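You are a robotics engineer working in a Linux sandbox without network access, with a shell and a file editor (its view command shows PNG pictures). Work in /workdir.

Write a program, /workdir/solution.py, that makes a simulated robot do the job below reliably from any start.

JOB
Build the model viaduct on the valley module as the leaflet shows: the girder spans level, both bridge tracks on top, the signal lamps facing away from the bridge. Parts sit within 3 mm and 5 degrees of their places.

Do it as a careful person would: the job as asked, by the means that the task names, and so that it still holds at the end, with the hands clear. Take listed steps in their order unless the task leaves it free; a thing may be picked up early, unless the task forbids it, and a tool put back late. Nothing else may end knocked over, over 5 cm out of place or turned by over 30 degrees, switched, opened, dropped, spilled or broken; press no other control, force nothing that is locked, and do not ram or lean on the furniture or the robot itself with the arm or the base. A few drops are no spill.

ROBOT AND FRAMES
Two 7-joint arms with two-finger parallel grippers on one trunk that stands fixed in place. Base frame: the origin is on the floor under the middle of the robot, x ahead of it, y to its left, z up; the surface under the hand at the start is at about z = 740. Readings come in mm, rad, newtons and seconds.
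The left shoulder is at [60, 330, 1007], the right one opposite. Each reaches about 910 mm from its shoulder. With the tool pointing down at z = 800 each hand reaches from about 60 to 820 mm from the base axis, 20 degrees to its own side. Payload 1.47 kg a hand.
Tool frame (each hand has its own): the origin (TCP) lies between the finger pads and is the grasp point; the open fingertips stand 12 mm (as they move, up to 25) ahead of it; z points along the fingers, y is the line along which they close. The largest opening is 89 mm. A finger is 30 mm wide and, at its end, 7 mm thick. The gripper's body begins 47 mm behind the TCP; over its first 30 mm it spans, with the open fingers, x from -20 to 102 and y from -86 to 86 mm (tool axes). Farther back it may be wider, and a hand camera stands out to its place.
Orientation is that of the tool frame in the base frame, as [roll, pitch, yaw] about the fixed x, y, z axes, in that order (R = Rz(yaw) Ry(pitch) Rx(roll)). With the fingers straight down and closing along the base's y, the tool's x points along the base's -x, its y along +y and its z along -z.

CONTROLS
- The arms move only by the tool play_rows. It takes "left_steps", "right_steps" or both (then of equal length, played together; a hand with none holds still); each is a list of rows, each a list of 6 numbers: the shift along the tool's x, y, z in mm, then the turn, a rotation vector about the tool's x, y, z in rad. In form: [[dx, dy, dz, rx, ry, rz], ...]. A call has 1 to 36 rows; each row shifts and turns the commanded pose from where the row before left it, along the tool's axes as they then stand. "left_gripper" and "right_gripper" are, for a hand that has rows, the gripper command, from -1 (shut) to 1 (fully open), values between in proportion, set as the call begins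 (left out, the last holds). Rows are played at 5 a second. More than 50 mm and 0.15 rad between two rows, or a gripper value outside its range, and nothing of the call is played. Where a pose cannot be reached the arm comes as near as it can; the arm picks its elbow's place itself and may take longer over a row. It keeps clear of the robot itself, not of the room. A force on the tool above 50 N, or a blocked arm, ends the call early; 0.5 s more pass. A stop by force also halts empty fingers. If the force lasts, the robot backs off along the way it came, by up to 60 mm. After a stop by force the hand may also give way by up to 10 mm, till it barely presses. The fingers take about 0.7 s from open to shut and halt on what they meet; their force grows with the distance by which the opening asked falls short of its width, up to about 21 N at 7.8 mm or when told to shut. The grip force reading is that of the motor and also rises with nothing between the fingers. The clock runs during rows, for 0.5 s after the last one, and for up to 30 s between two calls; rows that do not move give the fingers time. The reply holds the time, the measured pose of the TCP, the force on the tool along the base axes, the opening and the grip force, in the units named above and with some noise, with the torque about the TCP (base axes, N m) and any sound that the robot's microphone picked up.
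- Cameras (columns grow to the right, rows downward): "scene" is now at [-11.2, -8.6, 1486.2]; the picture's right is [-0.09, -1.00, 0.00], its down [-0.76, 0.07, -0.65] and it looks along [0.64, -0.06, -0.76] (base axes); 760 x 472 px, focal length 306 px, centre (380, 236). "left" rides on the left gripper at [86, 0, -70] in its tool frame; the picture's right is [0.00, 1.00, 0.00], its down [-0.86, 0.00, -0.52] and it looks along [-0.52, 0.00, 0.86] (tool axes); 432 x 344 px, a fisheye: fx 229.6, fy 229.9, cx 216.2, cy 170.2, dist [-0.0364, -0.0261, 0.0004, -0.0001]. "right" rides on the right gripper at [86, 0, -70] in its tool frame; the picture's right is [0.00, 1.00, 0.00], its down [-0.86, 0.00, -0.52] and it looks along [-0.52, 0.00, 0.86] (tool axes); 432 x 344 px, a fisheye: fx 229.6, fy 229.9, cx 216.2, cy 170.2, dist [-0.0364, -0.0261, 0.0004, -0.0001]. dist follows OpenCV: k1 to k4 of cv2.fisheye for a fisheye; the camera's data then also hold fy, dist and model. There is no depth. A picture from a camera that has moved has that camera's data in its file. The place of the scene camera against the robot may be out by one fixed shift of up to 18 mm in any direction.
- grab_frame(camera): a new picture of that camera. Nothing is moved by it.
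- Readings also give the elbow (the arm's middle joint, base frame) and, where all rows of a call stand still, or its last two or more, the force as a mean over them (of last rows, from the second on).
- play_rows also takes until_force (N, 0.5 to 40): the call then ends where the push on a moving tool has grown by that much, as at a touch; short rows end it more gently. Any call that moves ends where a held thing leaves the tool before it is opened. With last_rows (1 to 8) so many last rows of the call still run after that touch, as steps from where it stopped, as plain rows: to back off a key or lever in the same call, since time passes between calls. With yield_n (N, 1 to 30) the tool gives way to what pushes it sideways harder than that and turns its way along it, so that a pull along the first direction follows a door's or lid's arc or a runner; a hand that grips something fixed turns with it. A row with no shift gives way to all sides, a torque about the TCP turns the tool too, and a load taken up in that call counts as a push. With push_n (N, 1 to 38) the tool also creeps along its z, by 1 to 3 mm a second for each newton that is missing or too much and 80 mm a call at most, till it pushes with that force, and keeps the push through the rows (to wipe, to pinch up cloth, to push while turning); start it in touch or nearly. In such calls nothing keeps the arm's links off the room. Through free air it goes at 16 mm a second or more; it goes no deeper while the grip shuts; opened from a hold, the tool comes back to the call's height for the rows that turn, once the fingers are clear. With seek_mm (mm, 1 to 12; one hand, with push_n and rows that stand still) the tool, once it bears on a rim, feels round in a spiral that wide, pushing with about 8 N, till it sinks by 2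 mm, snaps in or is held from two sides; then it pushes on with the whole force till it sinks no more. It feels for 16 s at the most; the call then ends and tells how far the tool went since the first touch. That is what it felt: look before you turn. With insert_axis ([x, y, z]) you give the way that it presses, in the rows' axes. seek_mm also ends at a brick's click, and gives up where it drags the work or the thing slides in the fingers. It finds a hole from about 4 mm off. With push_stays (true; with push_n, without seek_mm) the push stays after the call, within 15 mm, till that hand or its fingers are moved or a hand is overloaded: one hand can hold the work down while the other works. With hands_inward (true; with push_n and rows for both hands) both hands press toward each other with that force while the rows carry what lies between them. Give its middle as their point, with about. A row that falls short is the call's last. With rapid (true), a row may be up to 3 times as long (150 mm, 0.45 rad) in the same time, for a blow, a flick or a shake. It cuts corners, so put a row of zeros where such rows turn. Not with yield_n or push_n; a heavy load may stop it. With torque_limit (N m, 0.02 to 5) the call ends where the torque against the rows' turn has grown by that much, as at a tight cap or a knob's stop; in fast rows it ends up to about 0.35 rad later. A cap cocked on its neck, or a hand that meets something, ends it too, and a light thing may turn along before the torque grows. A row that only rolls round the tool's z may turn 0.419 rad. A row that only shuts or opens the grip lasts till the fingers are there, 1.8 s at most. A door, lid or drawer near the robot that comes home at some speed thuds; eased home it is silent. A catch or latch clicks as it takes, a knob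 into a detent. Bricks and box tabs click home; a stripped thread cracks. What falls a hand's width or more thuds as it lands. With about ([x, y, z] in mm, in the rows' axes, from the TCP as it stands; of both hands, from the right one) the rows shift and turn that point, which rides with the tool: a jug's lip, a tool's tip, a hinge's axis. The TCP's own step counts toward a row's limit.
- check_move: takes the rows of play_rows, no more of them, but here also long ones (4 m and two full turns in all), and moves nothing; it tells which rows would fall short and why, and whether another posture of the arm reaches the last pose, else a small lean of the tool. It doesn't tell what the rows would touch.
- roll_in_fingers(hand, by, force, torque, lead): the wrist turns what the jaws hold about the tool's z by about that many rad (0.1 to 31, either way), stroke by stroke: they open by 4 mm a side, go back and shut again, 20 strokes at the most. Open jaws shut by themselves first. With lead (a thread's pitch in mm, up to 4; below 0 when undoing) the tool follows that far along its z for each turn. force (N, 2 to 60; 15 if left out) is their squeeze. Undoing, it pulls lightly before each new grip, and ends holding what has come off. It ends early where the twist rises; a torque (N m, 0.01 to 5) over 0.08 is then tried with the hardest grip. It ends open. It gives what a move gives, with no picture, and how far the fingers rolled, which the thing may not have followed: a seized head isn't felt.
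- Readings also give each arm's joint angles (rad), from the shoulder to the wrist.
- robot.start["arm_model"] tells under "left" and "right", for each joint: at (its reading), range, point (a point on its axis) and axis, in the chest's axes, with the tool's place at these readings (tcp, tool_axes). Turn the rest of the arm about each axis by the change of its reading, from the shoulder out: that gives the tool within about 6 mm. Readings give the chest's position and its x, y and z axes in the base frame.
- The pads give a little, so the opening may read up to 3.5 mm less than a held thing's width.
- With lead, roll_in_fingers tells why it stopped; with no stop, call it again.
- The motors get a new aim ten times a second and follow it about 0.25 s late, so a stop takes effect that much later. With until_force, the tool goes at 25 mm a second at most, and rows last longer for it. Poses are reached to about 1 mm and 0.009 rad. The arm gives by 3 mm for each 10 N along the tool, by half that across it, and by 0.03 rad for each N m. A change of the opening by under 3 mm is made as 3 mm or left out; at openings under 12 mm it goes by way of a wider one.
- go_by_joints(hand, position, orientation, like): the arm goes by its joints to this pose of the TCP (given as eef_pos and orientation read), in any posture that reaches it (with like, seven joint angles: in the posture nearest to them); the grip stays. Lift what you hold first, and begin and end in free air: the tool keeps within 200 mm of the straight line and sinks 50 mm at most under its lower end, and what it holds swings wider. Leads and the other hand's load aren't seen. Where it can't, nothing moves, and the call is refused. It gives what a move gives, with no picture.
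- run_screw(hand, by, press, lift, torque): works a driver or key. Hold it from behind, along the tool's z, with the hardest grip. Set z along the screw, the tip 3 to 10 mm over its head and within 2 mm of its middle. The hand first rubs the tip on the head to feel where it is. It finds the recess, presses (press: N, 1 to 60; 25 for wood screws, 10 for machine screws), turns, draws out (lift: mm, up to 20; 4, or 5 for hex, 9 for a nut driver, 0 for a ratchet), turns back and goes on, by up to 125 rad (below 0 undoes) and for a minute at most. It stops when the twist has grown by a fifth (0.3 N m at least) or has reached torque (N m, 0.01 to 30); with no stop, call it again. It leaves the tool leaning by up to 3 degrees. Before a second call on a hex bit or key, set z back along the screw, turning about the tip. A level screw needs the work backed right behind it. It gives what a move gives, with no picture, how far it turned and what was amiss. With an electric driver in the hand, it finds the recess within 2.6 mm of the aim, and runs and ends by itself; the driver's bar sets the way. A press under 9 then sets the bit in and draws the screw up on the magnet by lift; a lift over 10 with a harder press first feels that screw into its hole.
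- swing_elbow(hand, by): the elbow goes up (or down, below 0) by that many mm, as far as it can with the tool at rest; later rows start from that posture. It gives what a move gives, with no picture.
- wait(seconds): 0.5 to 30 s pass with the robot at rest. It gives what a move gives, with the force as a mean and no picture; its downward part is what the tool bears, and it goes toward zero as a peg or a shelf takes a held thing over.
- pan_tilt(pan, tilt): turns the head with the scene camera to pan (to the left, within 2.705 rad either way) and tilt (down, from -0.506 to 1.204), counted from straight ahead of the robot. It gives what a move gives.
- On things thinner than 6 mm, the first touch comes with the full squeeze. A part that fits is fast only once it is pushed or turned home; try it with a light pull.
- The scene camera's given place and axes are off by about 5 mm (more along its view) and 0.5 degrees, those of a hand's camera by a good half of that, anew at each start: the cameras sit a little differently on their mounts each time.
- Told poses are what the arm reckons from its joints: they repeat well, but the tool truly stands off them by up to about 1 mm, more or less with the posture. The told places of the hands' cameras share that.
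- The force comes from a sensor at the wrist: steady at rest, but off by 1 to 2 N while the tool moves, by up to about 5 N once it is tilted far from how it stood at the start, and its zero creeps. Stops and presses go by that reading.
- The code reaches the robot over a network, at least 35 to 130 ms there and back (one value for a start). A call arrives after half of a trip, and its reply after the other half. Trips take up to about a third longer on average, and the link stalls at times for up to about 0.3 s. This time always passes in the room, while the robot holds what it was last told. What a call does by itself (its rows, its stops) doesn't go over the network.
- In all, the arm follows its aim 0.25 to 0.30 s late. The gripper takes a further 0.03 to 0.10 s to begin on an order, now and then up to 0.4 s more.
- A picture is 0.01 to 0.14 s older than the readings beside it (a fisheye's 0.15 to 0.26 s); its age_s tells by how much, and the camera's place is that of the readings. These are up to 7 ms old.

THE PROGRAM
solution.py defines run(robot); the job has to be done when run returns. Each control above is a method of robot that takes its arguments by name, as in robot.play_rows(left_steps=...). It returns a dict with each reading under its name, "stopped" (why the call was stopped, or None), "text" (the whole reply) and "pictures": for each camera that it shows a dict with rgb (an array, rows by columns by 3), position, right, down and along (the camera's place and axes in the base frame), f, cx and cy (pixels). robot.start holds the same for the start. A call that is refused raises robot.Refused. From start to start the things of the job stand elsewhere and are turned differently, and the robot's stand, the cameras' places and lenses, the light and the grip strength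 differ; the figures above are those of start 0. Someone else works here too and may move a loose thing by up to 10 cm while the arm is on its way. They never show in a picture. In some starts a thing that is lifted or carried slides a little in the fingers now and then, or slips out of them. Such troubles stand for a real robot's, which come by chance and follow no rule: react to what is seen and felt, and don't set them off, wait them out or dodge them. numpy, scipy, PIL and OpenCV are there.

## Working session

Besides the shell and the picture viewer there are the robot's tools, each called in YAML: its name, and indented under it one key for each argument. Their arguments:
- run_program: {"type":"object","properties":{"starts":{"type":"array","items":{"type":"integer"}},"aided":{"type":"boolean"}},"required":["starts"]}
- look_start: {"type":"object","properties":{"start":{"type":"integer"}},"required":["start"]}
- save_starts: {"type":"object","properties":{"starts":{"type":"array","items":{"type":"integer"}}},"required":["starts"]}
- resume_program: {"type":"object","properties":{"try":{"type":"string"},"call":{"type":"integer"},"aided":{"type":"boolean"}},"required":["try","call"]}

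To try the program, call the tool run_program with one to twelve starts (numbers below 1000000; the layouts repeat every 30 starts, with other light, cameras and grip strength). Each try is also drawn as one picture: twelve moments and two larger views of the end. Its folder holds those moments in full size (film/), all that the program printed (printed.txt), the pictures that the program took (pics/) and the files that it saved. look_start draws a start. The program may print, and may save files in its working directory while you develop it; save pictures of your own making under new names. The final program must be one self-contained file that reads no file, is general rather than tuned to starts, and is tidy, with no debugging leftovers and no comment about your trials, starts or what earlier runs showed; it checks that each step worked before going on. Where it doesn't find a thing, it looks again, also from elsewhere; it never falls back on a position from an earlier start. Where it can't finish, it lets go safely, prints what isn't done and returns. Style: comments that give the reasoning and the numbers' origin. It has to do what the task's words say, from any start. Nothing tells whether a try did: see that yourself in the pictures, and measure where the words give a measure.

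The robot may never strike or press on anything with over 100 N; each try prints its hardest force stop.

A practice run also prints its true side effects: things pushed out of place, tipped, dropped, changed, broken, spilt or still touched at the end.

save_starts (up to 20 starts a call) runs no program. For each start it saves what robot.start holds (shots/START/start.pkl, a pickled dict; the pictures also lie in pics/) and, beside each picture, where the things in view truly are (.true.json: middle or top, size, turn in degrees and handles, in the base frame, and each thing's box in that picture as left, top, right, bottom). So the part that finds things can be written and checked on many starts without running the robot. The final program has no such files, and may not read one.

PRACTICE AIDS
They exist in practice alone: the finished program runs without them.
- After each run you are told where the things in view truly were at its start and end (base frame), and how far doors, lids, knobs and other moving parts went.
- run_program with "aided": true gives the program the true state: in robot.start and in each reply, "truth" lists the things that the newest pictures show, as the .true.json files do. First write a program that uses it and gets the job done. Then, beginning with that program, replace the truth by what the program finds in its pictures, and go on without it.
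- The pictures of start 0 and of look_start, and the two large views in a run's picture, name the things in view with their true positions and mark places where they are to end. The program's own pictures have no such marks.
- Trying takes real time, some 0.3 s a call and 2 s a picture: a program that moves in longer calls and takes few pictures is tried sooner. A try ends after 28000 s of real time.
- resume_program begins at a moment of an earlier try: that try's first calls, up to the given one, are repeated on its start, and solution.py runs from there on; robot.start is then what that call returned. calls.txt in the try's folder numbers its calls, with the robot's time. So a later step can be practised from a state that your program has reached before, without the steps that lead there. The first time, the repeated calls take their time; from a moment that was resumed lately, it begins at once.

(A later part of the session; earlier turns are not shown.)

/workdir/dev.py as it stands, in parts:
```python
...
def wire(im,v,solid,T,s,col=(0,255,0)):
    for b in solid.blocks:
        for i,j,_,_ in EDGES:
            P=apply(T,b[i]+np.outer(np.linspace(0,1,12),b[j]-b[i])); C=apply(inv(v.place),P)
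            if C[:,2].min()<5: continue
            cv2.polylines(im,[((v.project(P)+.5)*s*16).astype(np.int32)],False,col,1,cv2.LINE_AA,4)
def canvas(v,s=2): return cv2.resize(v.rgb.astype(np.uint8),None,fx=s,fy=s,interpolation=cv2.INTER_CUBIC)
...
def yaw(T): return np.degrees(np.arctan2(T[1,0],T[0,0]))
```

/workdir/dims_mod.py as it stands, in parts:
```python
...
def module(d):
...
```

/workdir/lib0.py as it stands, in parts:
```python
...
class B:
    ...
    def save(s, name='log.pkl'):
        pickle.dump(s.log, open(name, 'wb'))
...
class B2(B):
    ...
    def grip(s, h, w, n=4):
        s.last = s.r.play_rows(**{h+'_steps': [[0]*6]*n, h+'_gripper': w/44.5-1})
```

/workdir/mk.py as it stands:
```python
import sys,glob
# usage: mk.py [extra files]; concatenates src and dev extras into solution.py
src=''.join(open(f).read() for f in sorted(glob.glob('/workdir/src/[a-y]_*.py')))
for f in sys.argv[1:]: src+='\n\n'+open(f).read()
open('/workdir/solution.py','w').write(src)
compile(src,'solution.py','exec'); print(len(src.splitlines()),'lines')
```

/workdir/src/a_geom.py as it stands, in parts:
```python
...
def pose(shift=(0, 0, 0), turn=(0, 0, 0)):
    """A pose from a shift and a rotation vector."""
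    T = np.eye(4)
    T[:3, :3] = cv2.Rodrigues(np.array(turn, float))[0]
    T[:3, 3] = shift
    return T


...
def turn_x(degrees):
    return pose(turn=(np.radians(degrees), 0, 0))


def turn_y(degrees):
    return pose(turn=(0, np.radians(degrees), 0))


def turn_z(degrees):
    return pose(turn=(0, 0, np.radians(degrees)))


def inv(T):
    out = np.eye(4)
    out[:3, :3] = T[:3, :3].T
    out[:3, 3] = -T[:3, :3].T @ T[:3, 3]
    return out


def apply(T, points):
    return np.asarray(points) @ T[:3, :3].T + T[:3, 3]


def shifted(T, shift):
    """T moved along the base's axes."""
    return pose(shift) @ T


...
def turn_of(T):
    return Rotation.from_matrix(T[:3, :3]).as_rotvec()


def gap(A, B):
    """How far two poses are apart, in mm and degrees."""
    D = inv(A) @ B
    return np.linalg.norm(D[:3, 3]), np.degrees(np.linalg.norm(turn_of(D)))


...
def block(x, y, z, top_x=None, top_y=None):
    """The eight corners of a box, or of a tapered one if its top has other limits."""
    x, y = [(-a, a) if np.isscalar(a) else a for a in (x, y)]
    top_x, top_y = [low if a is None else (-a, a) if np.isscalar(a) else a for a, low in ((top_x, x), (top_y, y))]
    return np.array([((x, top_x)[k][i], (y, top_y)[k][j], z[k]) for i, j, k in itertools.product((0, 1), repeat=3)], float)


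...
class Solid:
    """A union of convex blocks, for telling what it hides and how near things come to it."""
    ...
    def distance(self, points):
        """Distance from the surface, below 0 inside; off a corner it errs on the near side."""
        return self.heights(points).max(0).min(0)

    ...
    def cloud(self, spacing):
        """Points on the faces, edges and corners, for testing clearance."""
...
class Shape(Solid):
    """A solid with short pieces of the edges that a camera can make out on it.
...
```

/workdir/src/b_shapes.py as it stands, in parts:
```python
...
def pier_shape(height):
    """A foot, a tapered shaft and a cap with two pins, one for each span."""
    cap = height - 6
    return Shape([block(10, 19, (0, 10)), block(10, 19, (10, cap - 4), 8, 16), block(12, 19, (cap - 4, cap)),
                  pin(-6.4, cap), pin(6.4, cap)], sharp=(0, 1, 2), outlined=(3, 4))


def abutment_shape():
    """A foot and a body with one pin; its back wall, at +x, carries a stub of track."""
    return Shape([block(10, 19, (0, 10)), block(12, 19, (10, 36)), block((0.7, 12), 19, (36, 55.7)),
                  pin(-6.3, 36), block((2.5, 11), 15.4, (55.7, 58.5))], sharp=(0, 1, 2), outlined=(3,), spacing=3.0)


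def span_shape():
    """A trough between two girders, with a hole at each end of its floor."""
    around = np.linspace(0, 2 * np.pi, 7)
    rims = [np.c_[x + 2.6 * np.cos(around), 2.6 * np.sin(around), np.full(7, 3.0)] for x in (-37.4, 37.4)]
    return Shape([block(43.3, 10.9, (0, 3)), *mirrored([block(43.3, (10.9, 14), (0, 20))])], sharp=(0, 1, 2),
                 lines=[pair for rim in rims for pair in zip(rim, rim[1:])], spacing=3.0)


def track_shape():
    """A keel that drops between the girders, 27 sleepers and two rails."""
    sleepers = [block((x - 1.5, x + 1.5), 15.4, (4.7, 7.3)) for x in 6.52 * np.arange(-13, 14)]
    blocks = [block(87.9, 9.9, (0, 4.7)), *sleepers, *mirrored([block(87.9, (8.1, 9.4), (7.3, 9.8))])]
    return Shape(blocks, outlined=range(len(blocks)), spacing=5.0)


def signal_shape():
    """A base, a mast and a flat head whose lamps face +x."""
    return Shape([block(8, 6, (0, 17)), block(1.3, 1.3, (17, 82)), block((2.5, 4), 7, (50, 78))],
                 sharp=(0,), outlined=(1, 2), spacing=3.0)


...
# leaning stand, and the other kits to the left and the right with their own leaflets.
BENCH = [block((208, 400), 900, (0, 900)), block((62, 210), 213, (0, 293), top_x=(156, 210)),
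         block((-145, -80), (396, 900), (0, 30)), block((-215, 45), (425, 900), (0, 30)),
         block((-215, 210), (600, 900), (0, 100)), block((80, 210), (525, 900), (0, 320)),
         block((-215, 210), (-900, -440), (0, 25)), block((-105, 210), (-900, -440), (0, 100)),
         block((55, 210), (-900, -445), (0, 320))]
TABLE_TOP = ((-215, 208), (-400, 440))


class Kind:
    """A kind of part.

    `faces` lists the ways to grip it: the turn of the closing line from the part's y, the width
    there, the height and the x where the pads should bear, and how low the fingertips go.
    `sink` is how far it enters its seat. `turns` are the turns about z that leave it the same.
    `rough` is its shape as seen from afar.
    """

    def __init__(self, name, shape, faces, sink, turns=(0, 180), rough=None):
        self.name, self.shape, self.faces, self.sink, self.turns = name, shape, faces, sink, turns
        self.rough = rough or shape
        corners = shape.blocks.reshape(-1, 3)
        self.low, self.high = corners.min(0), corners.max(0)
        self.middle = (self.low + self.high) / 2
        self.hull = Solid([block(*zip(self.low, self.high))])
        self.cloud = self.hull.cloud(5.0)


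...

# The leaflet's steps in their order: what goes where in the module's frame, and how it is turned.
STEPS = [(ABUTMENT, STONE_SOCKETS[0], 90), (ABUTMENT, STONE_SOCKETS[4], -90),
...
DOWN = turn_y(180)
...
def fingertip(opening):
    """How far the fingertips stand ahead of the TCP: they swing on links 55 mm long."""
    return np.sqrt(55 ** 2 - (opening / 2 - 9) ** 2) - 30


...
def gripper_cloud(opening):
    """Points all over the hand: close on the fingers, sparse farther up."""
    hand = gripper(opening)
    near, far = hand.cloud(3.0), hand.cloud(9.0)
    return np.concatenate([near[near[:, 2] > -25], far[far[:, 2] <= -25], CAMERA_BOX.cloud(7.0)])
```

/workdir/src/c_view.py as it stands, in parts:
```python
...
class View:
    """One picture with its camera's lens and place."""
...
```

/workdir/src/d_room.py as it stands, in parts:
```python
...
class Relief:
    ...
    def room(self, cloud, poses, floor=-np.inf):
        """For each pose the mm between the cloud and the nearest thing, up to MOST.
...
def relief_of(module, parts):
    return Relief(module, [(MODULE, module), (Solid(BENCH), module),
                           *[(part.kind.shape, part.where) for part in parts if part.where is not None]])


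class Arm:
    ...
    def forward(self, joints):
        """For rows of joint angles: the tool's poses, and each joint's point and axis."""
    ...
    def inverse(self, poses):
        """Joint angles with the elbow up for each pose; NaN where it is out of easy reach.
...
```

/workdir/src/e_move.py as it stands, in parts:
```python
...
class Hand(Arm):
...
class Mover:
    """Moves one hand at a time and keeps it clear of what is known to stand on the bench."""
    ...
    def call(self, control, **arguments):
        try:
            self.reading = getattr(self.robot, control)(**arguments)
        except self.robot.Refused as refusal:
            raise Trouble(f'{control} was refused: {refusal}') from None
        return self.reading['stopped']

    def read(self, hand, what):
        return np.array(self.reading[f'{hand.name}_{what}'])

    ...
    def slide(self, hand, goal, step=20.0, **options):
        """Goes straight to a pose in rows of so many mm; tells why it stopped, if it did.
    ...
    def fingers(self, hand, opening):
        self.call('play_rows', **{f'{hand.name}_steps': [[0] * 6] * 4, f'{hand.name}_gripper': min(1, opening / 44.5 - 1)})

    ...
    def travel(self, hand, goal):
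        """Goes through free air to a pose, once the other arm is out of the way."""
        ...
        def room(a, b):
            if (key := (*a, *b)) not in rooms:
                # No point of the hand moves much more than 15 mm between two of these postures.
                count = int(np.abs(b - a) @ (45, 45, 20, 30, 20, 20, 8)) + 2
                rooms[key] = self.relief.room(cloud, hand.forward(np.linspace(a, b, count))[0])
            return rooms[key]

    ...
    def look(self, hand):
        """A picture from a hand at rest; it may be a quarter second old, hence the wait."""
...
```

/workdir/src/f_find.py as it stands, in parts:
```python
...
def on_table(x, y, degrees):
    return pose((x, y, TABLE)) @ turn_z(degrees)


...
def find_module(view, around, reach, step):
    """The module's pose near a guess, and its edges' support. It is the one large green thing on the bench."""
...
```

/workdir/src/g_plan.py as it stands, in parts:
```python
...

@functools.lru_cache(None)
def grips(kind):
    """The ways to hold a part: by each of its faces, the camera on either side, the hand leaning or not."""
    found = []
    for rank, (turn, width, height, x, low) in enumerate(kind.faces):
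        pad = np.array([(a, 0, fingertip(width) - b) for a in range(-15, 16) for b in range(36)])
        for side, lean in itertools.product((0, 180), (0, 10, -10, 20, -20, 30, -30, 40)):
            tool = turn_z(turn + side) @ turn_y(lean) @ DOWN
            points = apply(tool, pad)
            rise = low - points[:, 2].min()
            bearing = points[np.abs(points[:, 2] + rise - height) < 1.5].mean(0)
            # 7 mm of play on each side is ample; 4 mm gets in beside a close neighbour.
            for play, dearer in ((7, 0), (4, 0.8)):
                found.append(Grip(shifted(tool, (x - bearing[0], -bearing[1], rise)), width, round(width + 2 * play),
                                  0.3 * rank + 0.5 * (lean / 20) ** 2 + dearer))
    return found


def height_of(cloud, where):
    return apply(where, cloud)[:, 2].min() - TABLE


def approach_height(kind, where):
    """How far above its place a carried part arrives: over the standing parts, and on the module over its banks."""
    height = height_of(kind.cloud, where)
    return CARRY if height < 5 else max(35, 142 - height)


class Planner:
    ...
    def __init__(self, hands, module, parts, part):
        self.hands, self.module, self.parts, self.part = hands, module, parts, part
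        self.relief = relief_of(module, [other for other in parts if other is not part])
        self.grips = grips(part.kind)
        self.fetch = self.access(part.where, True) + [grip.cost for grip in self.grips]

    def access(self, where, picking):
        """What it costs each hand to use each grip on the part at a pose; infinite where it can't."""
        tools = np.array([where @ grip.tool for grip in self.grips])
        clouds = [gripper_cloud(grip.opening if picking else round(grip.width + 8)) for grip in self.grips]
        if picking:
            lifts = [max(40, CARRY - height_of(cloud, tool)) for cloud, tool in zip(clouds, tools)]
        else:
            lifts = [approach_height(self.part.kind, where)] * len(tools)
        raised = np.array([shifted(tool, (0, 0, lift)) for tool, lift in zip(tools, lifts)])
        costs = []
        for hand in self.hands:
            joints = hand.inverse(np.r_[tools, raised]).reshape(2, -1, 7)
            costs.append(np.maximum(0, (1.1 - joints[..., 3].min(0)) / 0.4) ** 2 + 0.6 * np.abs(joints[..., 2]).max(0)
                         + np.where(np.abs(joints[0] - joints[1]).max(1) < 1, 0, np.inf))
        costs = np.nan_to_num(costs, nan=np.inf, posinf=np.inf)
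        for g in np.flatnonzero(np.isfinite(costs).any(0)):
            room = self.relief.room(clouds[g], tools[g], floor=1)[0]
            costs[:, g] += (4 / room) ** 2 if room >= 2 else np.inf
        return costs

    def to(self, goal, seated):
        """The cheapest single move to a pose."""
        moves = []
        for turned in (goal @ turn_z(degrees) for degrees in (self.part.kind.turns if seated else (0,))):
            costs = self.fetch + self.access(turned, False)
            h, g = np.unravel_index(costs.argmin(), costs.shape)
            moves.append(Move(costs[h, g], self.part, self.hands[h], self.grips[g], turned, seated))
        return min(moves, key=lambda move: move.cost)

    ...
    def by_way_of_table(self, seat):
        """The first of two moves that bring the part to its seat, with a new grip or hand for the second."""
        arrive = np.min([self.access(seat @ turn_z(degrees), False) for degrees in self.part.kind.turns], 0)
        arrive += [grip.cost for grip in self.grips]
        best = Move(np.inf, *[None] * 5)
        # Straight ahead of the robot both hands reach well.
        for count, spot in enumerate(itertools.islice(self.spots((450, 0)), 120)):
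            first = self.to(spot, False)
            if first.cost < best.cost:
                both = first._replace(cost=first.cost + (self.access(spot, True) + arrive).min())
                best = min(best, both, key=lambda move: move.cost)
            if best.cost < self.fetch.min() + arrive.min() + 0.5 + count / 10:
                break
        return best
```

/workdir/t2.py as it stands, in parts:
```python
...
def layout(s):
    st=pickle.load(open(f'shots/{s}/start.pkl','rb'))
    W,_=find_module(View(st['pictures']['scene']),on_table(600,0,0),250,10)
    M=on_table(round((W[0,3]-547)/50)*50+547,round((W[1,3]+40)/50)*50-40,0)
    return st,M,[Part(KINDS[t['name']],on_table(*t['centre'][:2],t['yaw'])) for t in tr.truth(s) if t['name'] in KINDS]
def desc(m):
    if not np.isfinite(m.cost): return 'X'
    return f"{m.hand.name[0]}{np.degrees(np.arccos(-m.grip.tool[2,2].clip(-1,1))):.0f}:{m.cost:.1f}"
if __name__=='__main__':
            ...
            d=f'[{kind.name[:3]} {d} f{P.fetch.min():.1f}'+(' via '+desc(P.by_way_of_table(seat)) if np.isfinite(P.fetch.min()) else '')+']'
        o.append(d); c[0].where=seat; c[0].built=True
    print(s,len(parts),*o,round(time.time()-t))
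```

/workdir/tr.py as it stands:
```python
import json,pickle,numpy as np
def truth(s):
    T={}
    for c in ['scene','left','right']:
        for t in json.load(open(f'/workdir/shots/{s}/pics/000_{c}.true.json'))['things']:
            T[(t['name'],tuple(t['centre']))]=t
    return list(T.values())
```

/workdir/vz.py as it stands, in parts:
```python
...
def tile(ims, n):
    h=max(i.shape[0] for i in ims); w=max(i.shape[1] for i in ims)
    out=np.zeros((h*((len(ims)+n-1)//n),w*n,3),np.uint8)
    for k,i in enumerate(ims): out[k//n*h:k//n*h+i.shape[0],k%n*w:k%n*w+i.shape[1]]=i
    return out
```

```bash
cd /workdir && python3 - <<'E'
import re
s=open('src/b_shapes.py').read()
a=s.index('class Kind:'); b=s.index('# The leaflet\'s steps')
s=s[:a]+'''# A pair of faces to grip a part by: the turn of the closing line from the part's y, the width there,
# the point where the pads should bear, how low the fingertips go, how much less good it is than the
# best pair, and by how many degrees the hand may come in aslant about the part's x.
Faces = collections.namedtuple('Faces', 'turn width bearing low cost skew', defaults=(0, 0))


class Kind:
    """A kind of part.

    `pauses` are the heights over its seat at which it is lined up anew: about 5 mm above where it
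    enters between its neighbours and above where it enters the seat itself. `turns` are the turns
    about z that leave it the same. `rough` is its shape as seen from afar.
    """

    def __init__(self, name, shape, faces, pauses, turns=(0, 180), rough=None):
        self.name, self.shape, self.faces, self.pauses, self.turns = name, shape, faces, pauses, turns
        self.rough = rough or shape
        corners = shape.blocks.reshape(-1, 3)
        self.low, self.high = corners.min(0), corners.max(0)
        self.middle = (self.low + self.high) / 2
        self.hull = Solid([block(*zip(self.low, self.high))])
        self.cloud = self.hull.cloud(5.0)


def pier_kind(name, height):
    # Only the cap has parallel sides; with the tips 15 mm under it, it lies in the pads' middle.
    cap, low = (0, 0, height - 8), height - 25
    return Kind(name, pier_shape(height), [Faces(0, 38, cap, low), Faces(90, 24, cap, low, 0.3)], (15,))


SHORT, MEDIUM, TALL = pier_kind('short pier', 68), pier_kind('medium pier', 84), pier_kind('tall pier', 100)
# The bank stands 3 mm behind an abutment, so the 30 mm wide pads sit toward its front. A high grip
# on its back wall gets it out from between other things.
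ABUTMENT = Kind('abutment', abutment_shape(),
                [Faces(0, 38, (-4, 0, 30), 16), Faces(0, 38, (-8, 0, 30), 16, 0.3), Faces(90, 24, (0, 0, 26), 14, 0.6),
                 Faces(0, 38, (6, 0, 46), 34, 1.5), Faces(90, 11.3, (6.4, 0, 50), 43, 1.5)], (15,), (0,))
# Close by the module there is room only to pinch a span's outer girder, leaning away from the module.
SPAN = Kind('girder span', span_shape(),
            [*[Faces(0, 28, (x, 0, 12), 2.5, abs(x) / 30) for x in (0, -10, 10)],
             *[Faces(0, 3.1, (x, 12.45 * side, 13), 5 + skew / 8, 1.2 + skew / 20 + abs(x) / 30, -skew * side)
               for x in (0, -20, 20) for side in (1, -1) for skew in (0, 10, 20)]], (30, 12))
TRACK = Kind('bridge track', track_shape(), [Faces(0, 30.8, (0, 0, 6), 1.5)], (16,),
             rough=Shape([block(87.9, 9.9, (0, 8))], outlined=(0,), lines=[((x, -10, 6), (x, 10, 6)) for x in (-87.9, 87.9)] * 3))
SIGNAL = Kind('signal', signal_shape(), [Faces(0, 14, (3, 0, 64), 48)], (14,), (0,))

'''+s[b:]
open('src/b_shapes.py','w').write(s)

s=open('src/g_plan.py').read()
a=s.index('Grip = '); b=s.index('Move = ')
s=s[:a]+'''# `onset` is the tool's pose in the part's frame as the fingers shut, `tool` once they have squared the part up.
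Grip = collections.namedtuple('Grip', 'onset tool width opening cost')
'''+s[b:]
a=s.index('@functools.lru_cache(None)\ndef grips'); b=s.index('def height_of')
s=s[:a]+'''@functools.lru_cache(None)
def grips(kind):
    """The ways to hold a part: by each pair of faces, the camera on either side, the hand leaning or not."""
    found = []
    for faces in kind.faces:
        pad = np.array([(a, 0, fingertip(faces.width) - b) for a in range(-15, 16) for b in range(36)])
        skew = pose(faces.bearing) @ turn_x(faces.skew) @ inv(pose(faces.bearing))
        for side, lean in itertools.product((0, 180), (0, 10, -10, 20, -20, 30, -30, 40)):
            tool = turn_z(faces.turn + side) @ turn_y(lean) @ DOWN
            points = apply(tool, pad)
            rise = faces.low - points[:, 2].min()
            middle = points[np.abs(points[:, 2] + rise - faces.bearing[2]) < 1.5].mean(0)
            tool = shifted(tool, (*(faces.bearing - middle)[:2], rise))
            # 7 mm of play on each side is ample; 4 mm gets in beside a close neighbour.
            for play, dearer in ((7, 0), (4, 0.8)):
                opening = round(faces.width + 2 * play)
                if opening >= 14 and kind.shape.distance(apply(skew @ tool, gripper_cloud(opening))).min() > 1.4:
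                    found.append(Grip(skew @ tool, tool, faces.width, opening, faces.cost + 0.5 * (lean / 20) ** 2 + dearer))
    return found


def release_opening(grip):
    """4 mm of play on each side. Under 12 mm the fingers would go by way of a wider opening."""
    return round(max(14, grip.width + 8))


'''+s[b:]
s=s.replace('''        self.fetch = self.access(part.where, True) + [grip.cost for grip in self.grips]
''','''        self.fetch = self.access(part.where, True) + [grip.cost for grip in self.grips]
        best = np.argsort(self.fetch.min(0))[:100]
        self.fetch, self.grips = self.fetch[:, best], [self.grips[g] for g in best]
''')
s=s.replace('''        tools = np.array([where @ grip.tool for grip in self.grips])
        clouds = [gripper_cloud(grip.opening if picking else round(grip.width + 8)) for grip in self.grips]''','''        tools = np.array([where @ (grip.onset if picking else grip.tool) for grip in self.grips])
        clouds = [gripper_cloud(grip.opening if picking else release_opening(grip)) for grip in self.grips]''')
open('src/g_plan.py','w').write(s)
s=open('t2.py').read()
s=s.replace('''return f"{m.hand.name[0]}{np.degrees(np.arccos(-m.grip.tool[2,2].clip(-1,1))):.0f}:{m.cost:.1f}"''','''return f"{m.hand.name[0]}{np.degrees(np.arccos(-m.grip.tool[2,2].clip(-1,1))):.0f}:{m.cost:.1f}"+(f"G{gap(m.grip.tool,m.grip.onset)[1]:.0f}" if m.grip.width<5 else '')''')
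s=s.replace("o.append(d); c[0]","o.append(d if m.cost>2.5 or 'G' in d else '.'); c[0]")
open('t2.py','w').write(s)
E
(OMP_NUM_THREADS=1 python3 t2.py 0 > o0 & OMP_NUM_THREADS=1 python3 t2.py 1 > o1; wait); sort -n o0 o1
```

```text
0 13 . [abu X f1.7 via r10:2.9] . . . . l0:1.5G0 . . . . . . 3
1 13 . . . . . l0:1.9G10 l0:2.1G10 . . . . . . 2
2 13 . r30:2.5 . . . . . . . . . . . 2
3 13 . . . . . l0:2.1G10 l0:1.5G0 . . . . . . 2
4 13 . [abu X f0.7 via r20:1.5] . . . . l0:1.5G0 r0:1.5G0 . . . . . 2
5 13 . . . . [med X finf] . . r0:1.9G10 . . . . . 2
6 13 . [abu X f1.2 via r20:2.3] . . . . . . . . . . [sig r20:3.2 f3.1 via r20:3.4] 2
7 13 [abu X f0.9 via l10:2.0] [abu r10:4.9 f0.3 via r10:1.4] . . . . . . [gir r30:3.4 f2.5 via r20:2.9G0] . . . . 2
8 13 . . . . . l0:2.3G10 l0:1.5G0 . . . . . . 2
9 13 [abu X f2.8 via l20:4.0] . . . . . . r10:1.5G0 . . . . . 2
10 13 l0:2.8 . . . . l10:2.1G10 . . . . . . . 2
11 13 [abu l0:5.4 f0.7 via l0:1.9] [abu r10:4.7 f0.2 via r10:1.4] . . . l0:2.1G10 . r0:1.4G0 . . . . . 2
12 13 [abu X f1.4 via l10:2.4] . . . . . . . . . . . . 2
13 13 . [abu r10:8.4 f0.6 via l20:1.5] . . . . . r0:1.4G0 . . . . . 3
14 13 [abu l10:8.4 f0.6 via l10:5.3] . . . . . . r0:1.6G0 . . . . . 2
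15 13 . r30:2.7 . . . . l0:1.4G0 . . . . . . 2
16 13 l20:2.6 . . . . . r0:1.4G0 r0:1.4G0 . . . . . 2
17 13 . [abu X f0.7 via r0:1.9] . . . . l0:1.4G0 . . . . . . 2
18 13 . [abu X f0.8 via r10:1.9] . . . . . . r0:1.9G10 . . . . 2
19 13 [abu X f1.5 via l10:3.3] [abu r10:6.2 f0.5 via r0:3.4] . . . . l0:1.4G0 . r10:2.4G0 . . . . 4
20 13 [abu l20:4.0 f1.7 via l10:2.6] . . . . . . . . . . . . 2
21 13 . [abu X f2.4 via r20:3.3] . . . . . r10:1.6G0 . . . . . 2
22 13 [abu l10:4.8 f0.8 via l10:2.1] [abu r0:4.4 f0.5 via r10:2.5] . . . [gir l20:3.8G10 f2.7 via l10:3.5G10] . . . . . . . 4
23 13 . [abu X finf] . . . . . . r0:2.4G20 . . . . 2
24 13 [abu X f2.3 via l10:3.2] . . . . . . r0:1.5G0 . . . . . 2
25 13 . . . . . . l0:1.5G0 . . . . . . 2
26 13 . . . . [med X f1.1 via l10:1.4] l0:2.3G10 l0:1.4G0 . . . . . . 2
27 13 . [abu X f1.8 via r10:2.7] . . . l0:1.5G0 . r10:1.7G0 . . . . . 2
28 13 [abu l0:5.8 f1.8 via l0:2.6] . . . . . . . . . . . . 2
29 13 . . . . . . . l10:2.2G10 . . . . . 2
```

```bash
cd /workdir && python3 - <<'E'
exec(open('/workdir/t2.py').read().split("if __name__")[0])
for s,kind in ((5,MEDIUM),(23,ABUTMENT),(6,SIGNAL)):
    st,M,parts=layout(s); hands=[Hand(st,n) for n in('left','right')]
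    print(s,M[:2,3],[(p.kind.name[:3],*np.round((inv(M)@p.where)[:2,3]),round(yaw(p.where))) for p in parts if (inv(M)@p.where)[0,3]>40])
E
```

```text
5 [ 647. -140.] [('med', np.float64(166.0), np.float64(261.0), 34), ('gir', np.float64(84.0), np.float64(368.0), -99)]
23 [647. -40.] [('abu', np.float64(156.0), np.float64(-285.0), -127)]
6 [647. -90.] [('med', np.float64(119.0), np.float64(371.0), -174)]
```

look_start:
  start: 23

```text
clock: 0.0
left_eef_pos: [497.6, 86.8, 1113.1]
left_orientation: [3.141, 0.0, -3.142]
left_wrist_force: [0.0, 0.0, 0.0]
left_moment: [0.0, 0.0, 0.0]
left_width: 88.9
left_gripper_force: 0.0
left_joint angles: [0.145, 0.101, 0.391, 1.51, -0.038, 1.539, -2.606]
left_elbow: [134.2, 298.8, 1293.9]
right_eef_pos: [408.3, -279.8, 1114.4]
right_orientation: [-3.141, 0.0, 3.14]
right_wrist_force: [0.0, 0.0, 0.0]
right_moment: [0.0, 0.0, 0.0]
right_width: 88.9
right_gripper_force: 0.0
right_joint angles: [1.524, -0.829, -0.827, 1.972, -0.586, 1.768, -2.381]
right_elbow: [89.0, -524.1, 1231.1]
chest position: [0.1, 0.0, 1007.2]
chest axes: [[1.0, -0.0004, 0.0], [0.0004, 1.0, 0.0], [0.0, 0.0, 1.0]]
head pan, tilt: [-0.072, 0.876]
pictures: runs/013_start23/pics/000_scene.png, runs/013_start23/pics/000_right.png, runs/013_start23/pics/000_left.png
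```

```bash
cd /workdir && python3 - <<'E'
exec(open('/workdir/t2.py').read().split("if __name__")[0])
ims=[]
for s in (5,23):
    st,M,parts=layout(s); v=View(st['pictures']['scene'])
    im=canvas(v,4); wire(im,v,Solid(BENCH[:2]),M,4)
    for p in parts: wire(im,v,p.kind.hull,p.where,4,(255,255,0))
    ims.append(im[100*4:270*4,230*4:530*4])
vz.save('a',vz.tile(ims,1))
E
```

```text
(no output)
```

View /workdir/v/a.png

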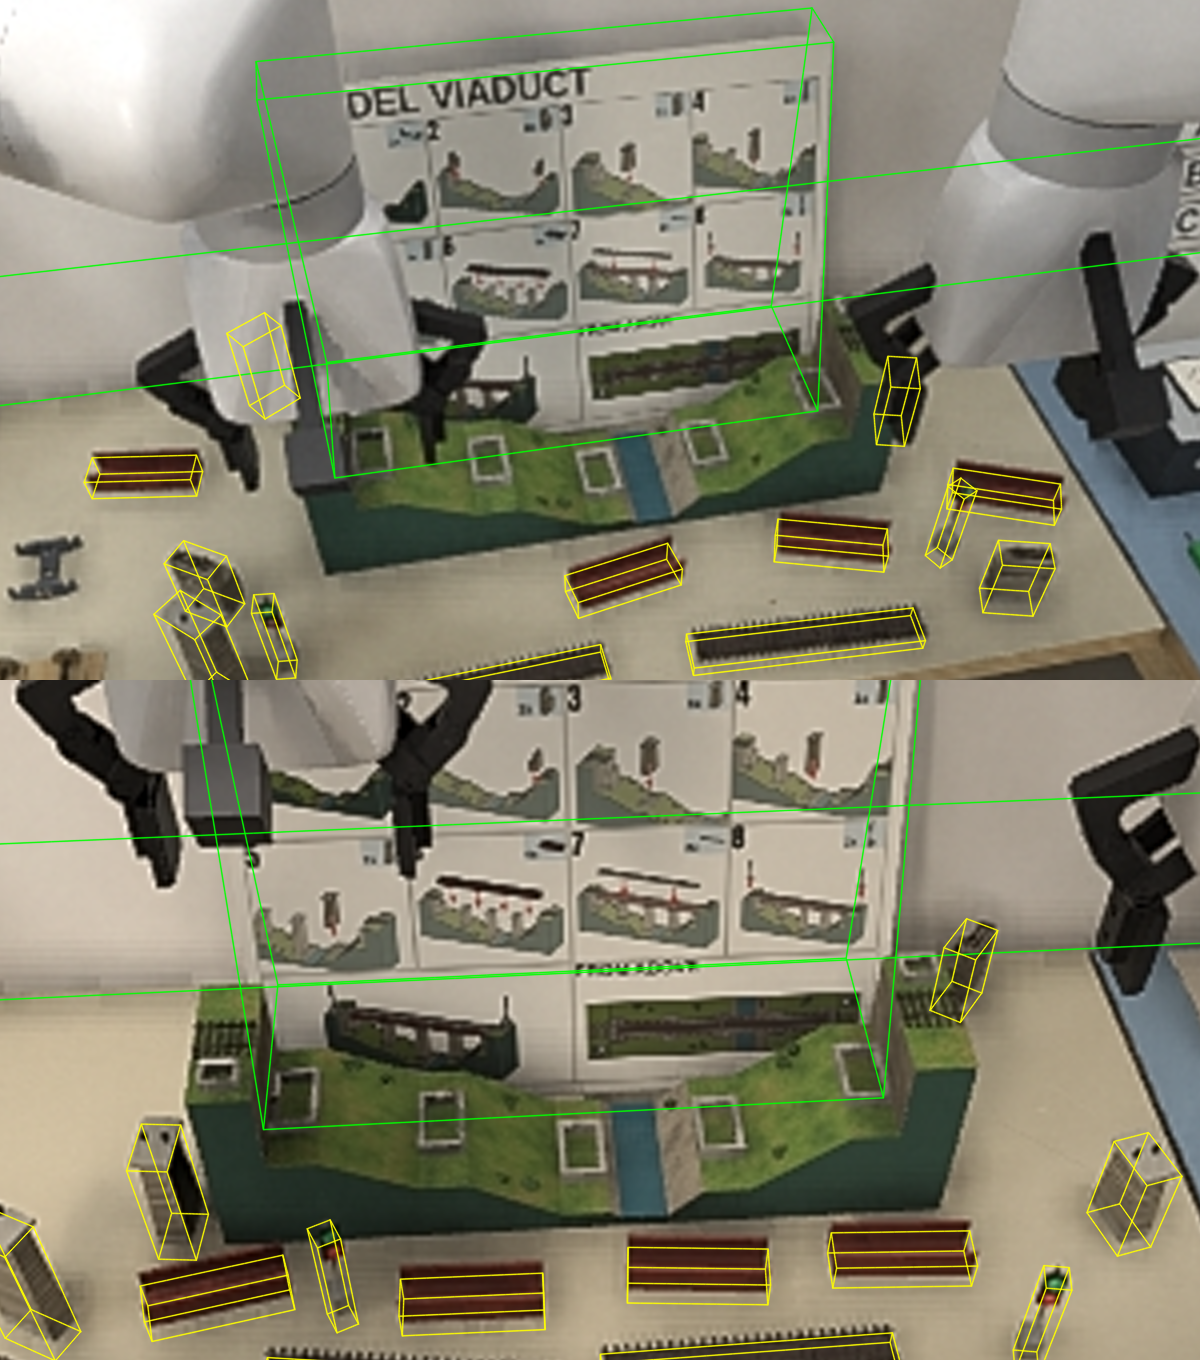

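```bash
cd /workdir && cat > x_wall.py <<'E'
def run(robot):
    m=Mover(robot)
    for h in m.hands: m.travel(h,h.parking)
    m.call('pan_tilt',pan=-0.1,tilt=0.88); m.call('wait',seconds=0.5)
    v=View(robot.grab_frame(camera='scene')['pictures']['scene'])
    M,sup=find_module(v,on_table(600,0,0),250,10)
    h=m.hands[0]; m.travel(h,M@pose((-120,0,260))@DOWN)
    M,sup=find_module(m.look(h),M,40,4); print('hand',M[:2,3].round(1),turn_of(M)[2].round(3),round(sup,2))
    m.relief=relief_of(M,[]); m.fingers(h,0)
    G=M@pose((160,330,190))@turn_y(-60)@DOWN
    m.travel(h,G); m.look(h)
    print(m.slide(h,shifted(G,(110,0,0)),step=3.2,until_force=3))
    T=inv(M)@m.tool(h); print(T[:3,3],apply(T,gripper_cloud(0))[:,0].max(),m.read(h,'wrist_force')); m.look(h)
    m.slide(h,G)
E
python3 mk.py x_wall.py
```

```text
1004 lines
```

run_program:
  starts: [23]
  aided: true

```text
start 23: the program ran to its end; ended at 28 s after 17 calls; force stops 0; side effects: none; picture: runs/014_start23/film.png
truly, at the start (base frame, mm): short stone pier middle [581.0, -381.0, 774.0], turned -76.0 degrees; tall stone pier middle [546.0, 294.0, 790.0], turned 150.0 degrees; medium stone pier middle [618.0, 217.0, 782.0], turned -96.0 degrees; stone abutment middle [463.0, 282.0, 770.0], turned -28.0 degrees; bridge track middle [485.0, 70.0, 745.0], turned -98.0 degrees; track signal middle [545.0, 113.0, 781.0], turned -156.0 degrees; stone abutment middle [803.0, -325.0, 770.0], turned -127.0 degrees; bridge track middle [487.0, -130.0, 745.0], turned -89.0 degrees; track signal middle [484.0, -296.0, 781.0], turned 170.0 degrees; girder span middle [559.0, 188.0, 750.0], turned -78.0 degrees; girder span middle [543.0, 33.0, 750.0], turned -91.0 degrees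; girder span middle [555.0, -106.0, 750.0], turned -95.0 degrees; girder span middle [559.0, -234.0, 750.0], turned -93.0 degrees; valley module middle [647.0, -40.0, 808.0], turned -90.0 degrees; viaduct leaflet middle [782.0, -40.0, 885.0], turned -90.0 degrees; green plug middle [478.0, -490.0, 746.0], turned -90.0 degrees
truly, at the end (base frame, mm): short stone pier middle [581.0, -381.0, 774.0], turned -76.0 degrees; tall stone pier middle [546.0, 294.0, 790.0], turned 150.0 degrees; medium stone pier middle [618.0, 217.0, 782.0], turned -96.0 degrees; stone abutment middle [463.0, 282.0, 770.0], turned -28.0 degrees; bridge track middle [485.0, 70.0, 745.0], turned -98.0 degrees; track signal middle [545.0, 113.0, 781.0], turned -156.0 degrees; stone abutment middle [803.0, -325.0, 770.0], turned -127.0 degrees; bridge track middle [487.0, -130.0, 745.0], turned -89.0 degrees; track signal middle [484.0, -296.0, 781.0], turned 170.0 degrees; girder span middle [559.0, 188.0, 750.0], turned -78.0 degrees; girder span middle [543.0, 33.0, 750.0], turned -91.0 degrees; girder span middle [555.0, -106.0, 750.0], turned -95.0 degrees; girder span middle [559.0, -234.0, 750.0], turned -93.0 degrees; truck frame middle [640.0, 400.0, 748.0], turned -90.0 degrees; truck frame middle [640.0, 495.0, 748.0], turned -90.0 degrees; wheelset middle [530.0, 374.0, 754.0], turned -90.0 degrees
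hand [647.4 -39.3] 0.005 0.57
stopped in row 7 (left hand): the force on the tool changed by as much as was asked; the commanded pose now lies on the row's line, as far along as the tool got
[175.42239091 329.22180633 190.4       ] 203.93553141073085 [-1.6  0.2  0.6]
```

```bash
cd /workdir && ls runs/014_start23/pics | head -20; python3 - <<'E'
import vz,glob,cv2
F=sorted(glob.glob('runs/014_start23/pics/*_left.png'))[-3:]
vz.save('a',vz.tile([cv2.resize(cv2.imread(f)[::-1,::-1,::-1],None,fx=1.2,fy=1.2) for f in F],3))
E
```

```text
000_left.json
000_left.png
000_right.json
000_right.png
000_scene.json
000_scene.png
006_scene.json
006_scene.png
009_left.json
009_left.png
016_left.json
016_left.png
020_left.json
020_left.png
```

View /workdir/v/a.png

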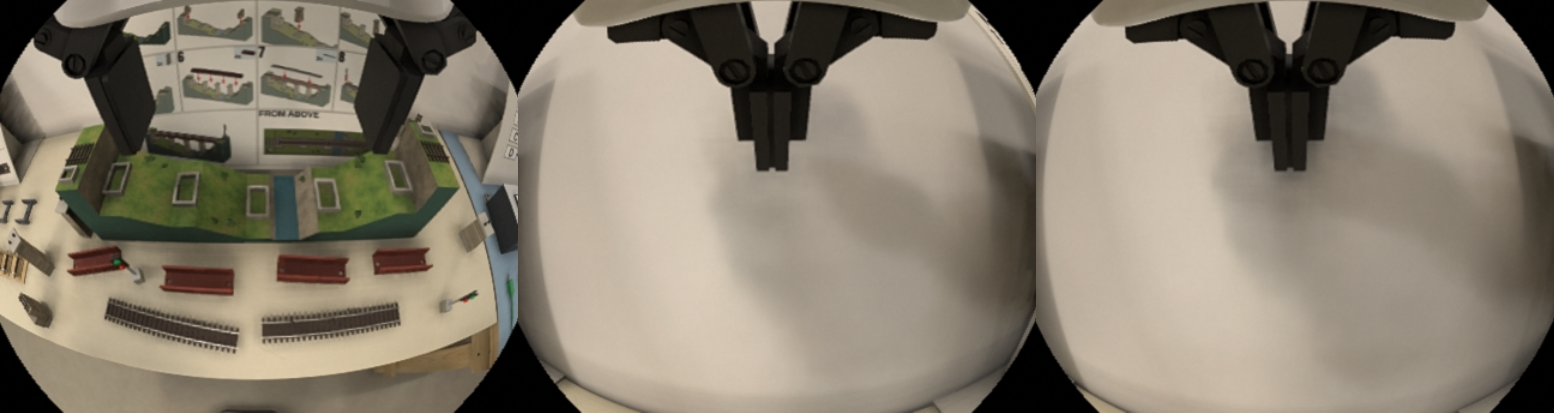

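```bash
cd /workdir && python3 - <<'E'
s=open('src/b_shapes.py').read()
s=s.replace("BENCH = [block((208, 400)","BENCH = [block((203, 400)").replace("TABLE_TOP = ((-215, 208)","TABLE_TOP = ((-215, 203)")
s=s.replace("""# best pair, and by how many degrees the hand may come in aslant about the part's x.
Faces = collections.namedtuple('Faces', 'turn width bearing low cost skew', defaults=(0, 0))""","""# best pair, and a turn about that point by which the hand comes in askew.
Faces = collections.namedtuple('Faces', 'turn width bearing low cost skew', defaults=(0, np.eye(4)))


def askew(faces):
    \"\"\"Close by the wall the hand fits only when turned a little; the pads then swivel the part.\"\"\"
    return [faces._replace(cost=faces.cost + abs(degrees) / 5, skew=turn_z(degrees)) for degrees in (0, -12, 12, -24, 24)]""")
s=s.replace("Faces(90, 24, cap, low, 0.3)], (15,))","*askew(Faces(90, 24, cap, low, 0.3))], (15,))")
s=s.replace("Faces(90, 11.3, (6.4, 0, 50), 43, 1.5)], (15,), (0,))","*askew(Faces(90, 11.3, (6.4, 0, 50), 43, 1.5))], (15,), (0,))")
s=s.replace("abs(x) / 30, -skew * side)","abs(x) / 30, turn_x(-skew * side))")
s=s.replace("[Faces(0, 14, (3, 0, 64), 48)]","[Faces(0, 14, (3, 0, 64), 48), Faces(90, 2.6, (3, 0, 66), 55, 1.5)]")
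open('src/b_shapes.py','w').write(s)
s=open('src/g_plan.py').read()
s=s.replace("turn_x(faces.skew)","faces.skew")
s=s.replace('''            # 7 mm of play on each side is ample; 4 mm gets in beside a close neighbour.
            for play, dearer in ((7, 0), (4, 0.8)):
                opening = round(faces.width + 2 * play)
''','''            # 7 mm of play on each side is ample; 4 mm gets in beside a close neighbour.
            for play, dearer in ((7, 0), (4, 0.8)):
                opening = round(faces.width + 2 * play + 30 * abs(faces.skew[0, 1]))
''')
s=s.replace('''        self.grips = grips(part.kind)
        self.fetch = self.access(part.where, True) + [grip.cost for grip in self.grips]
        best = np.argsort(self.fetch.min(0))[:100]
        self.fetch, self.grips = self.fetch[:, best], [self.grips[g] for g in best]

    def access(self, where, picking):
        """What it costs each hand to use each grip on the part at a pose; infinite where it can't."""
        tools = np.array([where @ (grip.onset if picking else grip.tool) for grip in self.grips])
        clouds = [gripper_cloud(grip.opening if picking else release_opening(grip)) for grip in self.grips]
''','''        fetch = self.access(grips(part.kind), part.where, True)
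        best = np.argsort(fetch.min(0))[:100]
        self.fetch, self.grips = fetch[:, best], [grips(part.kind)[g] for g in best]

    def access(self, options, where, picking):
        """What it costs each hand to take or leave the part at a pose with each grip; infinite where it can't."""
        tools = np.array([where @ (grip.onset if picking else grip.tool) for grip in options])
        clouds = [gripper_cloud(grip.opening if picking else release_opening(grip)) for grip in options]
''')
s=s.replace('''        return costs

''','''        return costs + [grip.cost * picking for grip in options]

''')
s=s.replace("self.fetch + self.access(turned, False)","self.fetch + self.access(self.grips, turned, False)")
s=s.replace('''        arrive = np.min([self.access(seat @ turn_z(degrees), False) for degrees in self.part.kind.turns], 0)
        arrive += [grip.cost for grip in self.grips]
''','''        plain = [grip for grip in grips(self.part.kind) if grip.cost < 1.2]
        arrive = np.min([self.access(plain, seat @ turn_z(degrees), False) for degrees in self.part.kind.turns], 0)
''')
s=s.replace("self.access(spot, True)","self.access(plain, spot, True)")
open('src/g_plan.py','w').write(s)
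s=open('t2.py').read()
s=s.replace("if m.grip.width<5 else","if m.grip.width<12 or gap(m.grip.tool,m.grip.onset)[1]>1 else").replace("m.cost>2.5 or 'G' in d","m.cost>2.5")
open('t2.py','w').write(s)
E
(OMP_NUM_THREADS=1 python3 t2.py 0 > o0 & OMP_NUM_THREADS=1 python3 t2.py 1 > o1; wait); sort -n o0 o1 | sed 's/ \.//g'
```

```text
0 13 [abu X f3.2 via r10:4.2] 3
1 13 3
2 13 r30:2.5 2
3 13 2
4 13 [abu X f0.7 via r20:1.5] 2
5 13 [med X finf] 2
6 13 [abu X f1.2 via r20:2.3] [sig r20:3.2 f3.1 via r20:3.4] 3
7 13 [abu X f0.9 via l10:1.9] [abu r10:4.9 f0.3 via r10:1.1] [gir r30:3.4 f2.5 via r20:2.9G0] 3
8 13 3
9 13 [abu X f2.8 via l30:3.7] 3
10 13 l0:2.8 3
11 13 [abu l0:5.4 f0.7 via l0:1.9] [abu r10:4.7 f0.2 via r10:1.4] 3
12 13 [abu X f1.4 via l10:2.3] 3
13 13 [abu r10:8.4 f0.6 via l20:1.5] 4
14 13 [abu X f0.6 via l10:1.5] 3
15 13 r30:2.7 l30:2.5 3
16 13 l20:2.6 3
17 13 [abu X f0.7 via r0:1.8] 3
18 13 [abu X f0.8 via r10:1.9] 3
19 13 [abu X f1.5 via l10:3.3] [abu r10:6.2 f0.5 via r0:3.4] 4
20 13 [abu l20:4.0 f1.7 via l10:2.6G0] 3
21 13 [abu X f2.4 via r20:3.3] 3
22 13 [abu l10:4.8 f0.8 via l10:2.1] [abu r0:4.4 f0.5 via r10:1.8] [gir l20:3.8G10 f2.7 via l10:3.5G10] 4
23 13 [abu X f9.2 via r10:10.1G24] 2
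24 13 [abu X f2.3 via l10:3.2] 2
25 13 2
26 13 [med l20:3.9G12 f1.1 via l10:1.4] 3
27 13 [abu X f1.8 via r10:2.7] 3
28 13 [abu l0:5.8 f1.8 via l0:2.6] 3
29 13 2
```

```bash
cd /workdir && cat > t4.py <<'E'
exec(open('/workdir/t2.py').read().split("if __name__")[0])
for s,kind,FF in ((5,MEDIUM,[(0,38,(0,0,76),68),(90,24,(0,0,76),68)]),(23,ABUTMENT,[(0,38,(6,0,46),38),(90,11.3,(6.4,0,50),43)])):
    st,M,parts=layout(s); hands=[Hand(st,n) for n in('left','right')]
    p=[p for p in parts if p.kind is kind and (inv(M)@p.where)[0,3]>140][0]
    R=relief_of(M,[q for q in parts if q is not p]); res=[]
    for turn,width,bear,low in FF:
        pad=np.array([(a,0,fingertip(width)-b) for a in range(-15,16) for b in range(36)])
        for side,lean,yw,roll in itertools.product((0,180),range(-50,51,10),(0,-12,12,-24,24),(0,-10,10,-20,20)):
            tool=turn_z(turn+side)@turn_y(lean)@DOWN; pts=apply(tool,pad); rise=low-pts[:,2].min()
            mid=pts[np.abs(pts[:,2]+rise-bear[2])<1.5].mean(0); tool=shifted(tool,(*(bear-mid)[:2],rise))
            S=pose(bear)@turn_z(yw)@turn_z(turn)@turn_x(roll)@turn_z(-turn)@inv(pose(bear))
            op=round(width+8+30*abs(np.sin(np.radians(yw)))+10*abs(np.sin(np.radians(roll))))
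            T=p.where@S@tool; r=R.room(gripper_cloud(op),T,1)[0]
            if r>=3: res.append((r,turn,side,lean,yw,roll,op,T))
    q=[h.inverse([r[-1] for r in res]) for h in hands]
    good=[(r[:-1],round(np.nanmax([q[0][i,3],q[1][i,3],0]),2)) for i,r in enumerate(res)]
    good=[g for g in good if g[1]>0]
    good.sort(key=lambda g:abs(g[0][3])/40+abs(g[0][4])/12+abs(g[0][5])/10-min(g[0][0],8)/4)
    print(s,len(res),len(good)); [print('  ',*map(int,g[0]),g[1]) for g in good[:10]]
E
python3 t4.py
```

```text
5 21 21
   7 90 0 50 0 -10 34 1.34
   7 90 180 -50 0 -10 34 1.34
   5 90 180 -40 0 -10 34 1.31
   8 90 180 -40 0 -20 35 1.4
   7 90 180 -30 0 -20 35 1.39
   10 90 180 -50 0 -20 35 1.39
   3 90 180 -40 12 0 38 1.29
   3 90 0 50 12 0 38 1.35
   3 90 180 -50 12 0 38 1.35
   5 90 0 50 12 -10 40 1.38
23 65 65
   7 0 180 -20 0 10 48 1.32
   7 0 180 -20 -12 0 52 1.16
   10 0 180 -10 0 20 49 1.4
   8 0 180 -10 -12 10 54 1.17
   12 0 180 -20 0 20 49 1.51
   12 0 180 -20 -12 10 54 1.37
   12 0 180 -20 -24 0 58 1.25
   12 0 180 -30 0 20 49 1.53
   12 0 180 -30 -12 10 54 1.48
   12 0 180 -30 -24 0 58 1.42
```

```bash
cd /workdir && python3 - <<'E'
s=open('src/b_shapes.py').read()
s=s.replace("Faces(0, 38, (6, 0, 46), 34, 1.5), *askew(Faces(90, 11.3, (6.4, 0, 50), 43, 1.5))], (15,), (0,))","*askew(Faces(0, 38, (6, 0, 46), 36, 1.5)), Faces(90, 11.3, (6.4, 0, 50), 43, 1.5)], (15,), (0,))")
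s=s.replace("""    return Kind(name, pier_shape(height), [Faces(0, 38, cap, low), *askew(Faces(90, 24, cap, low, 0.3))], (15,))""",
"""    return Kind(name, pier_shape(height),
                [Faces(0, 38, cap, low), Faces(90, 24, cap, low, 0.3), *askew(Faces(90, 24, cap, low + 7, 1.5))], (15,))""")
open('src/b_shapes.py','w').write(s)
s=open('src/g_plan.py').read()
s=s.replace("itertools.product((0, 180), (0, 10, -10, 20, -20, 30, -30, 40))","itertools.product((0, 180), (0, 10, -10, 20, -20, 30, -30, 45, -45, 60, -60))")
open('src/g_plan.py','w').write(s)
s=open('src/e_move.py').read()
s=s.replace("hand.forward(np.linspace(a, b, count))[0])","hand.forward(np.linspace(a, b, count))[0], floor=10)")
open('src/e_move.py','w').write(s)
E
(OMP_NUM_THREADS=1 python3 t2.py 0 > o0 & OMP_NUM_THREADS=1 python3 t2.py 1 > o1; wait); sort -n o0 o1 | sed 's/ \.//g' | grep -E '^(0|5|23|22|9) '
```

```text
0 13 [abu X f3.2 via r10:4.2] 4
5 13 [med l60:7.9 f7.8 via l60:8.1] 3
9 13 [abu X f2.8 via l45:3.7] 3
22 13 [abu l10:4.8 f0.8 via l10:2.1] [abu r0:4.4 f0.5 via r10:1.8] [gir l20:3.8G10 f2.7 via l10:3.5G10] 4
23 13 [abu X f4.7 via r20:5.7G12] 3
```

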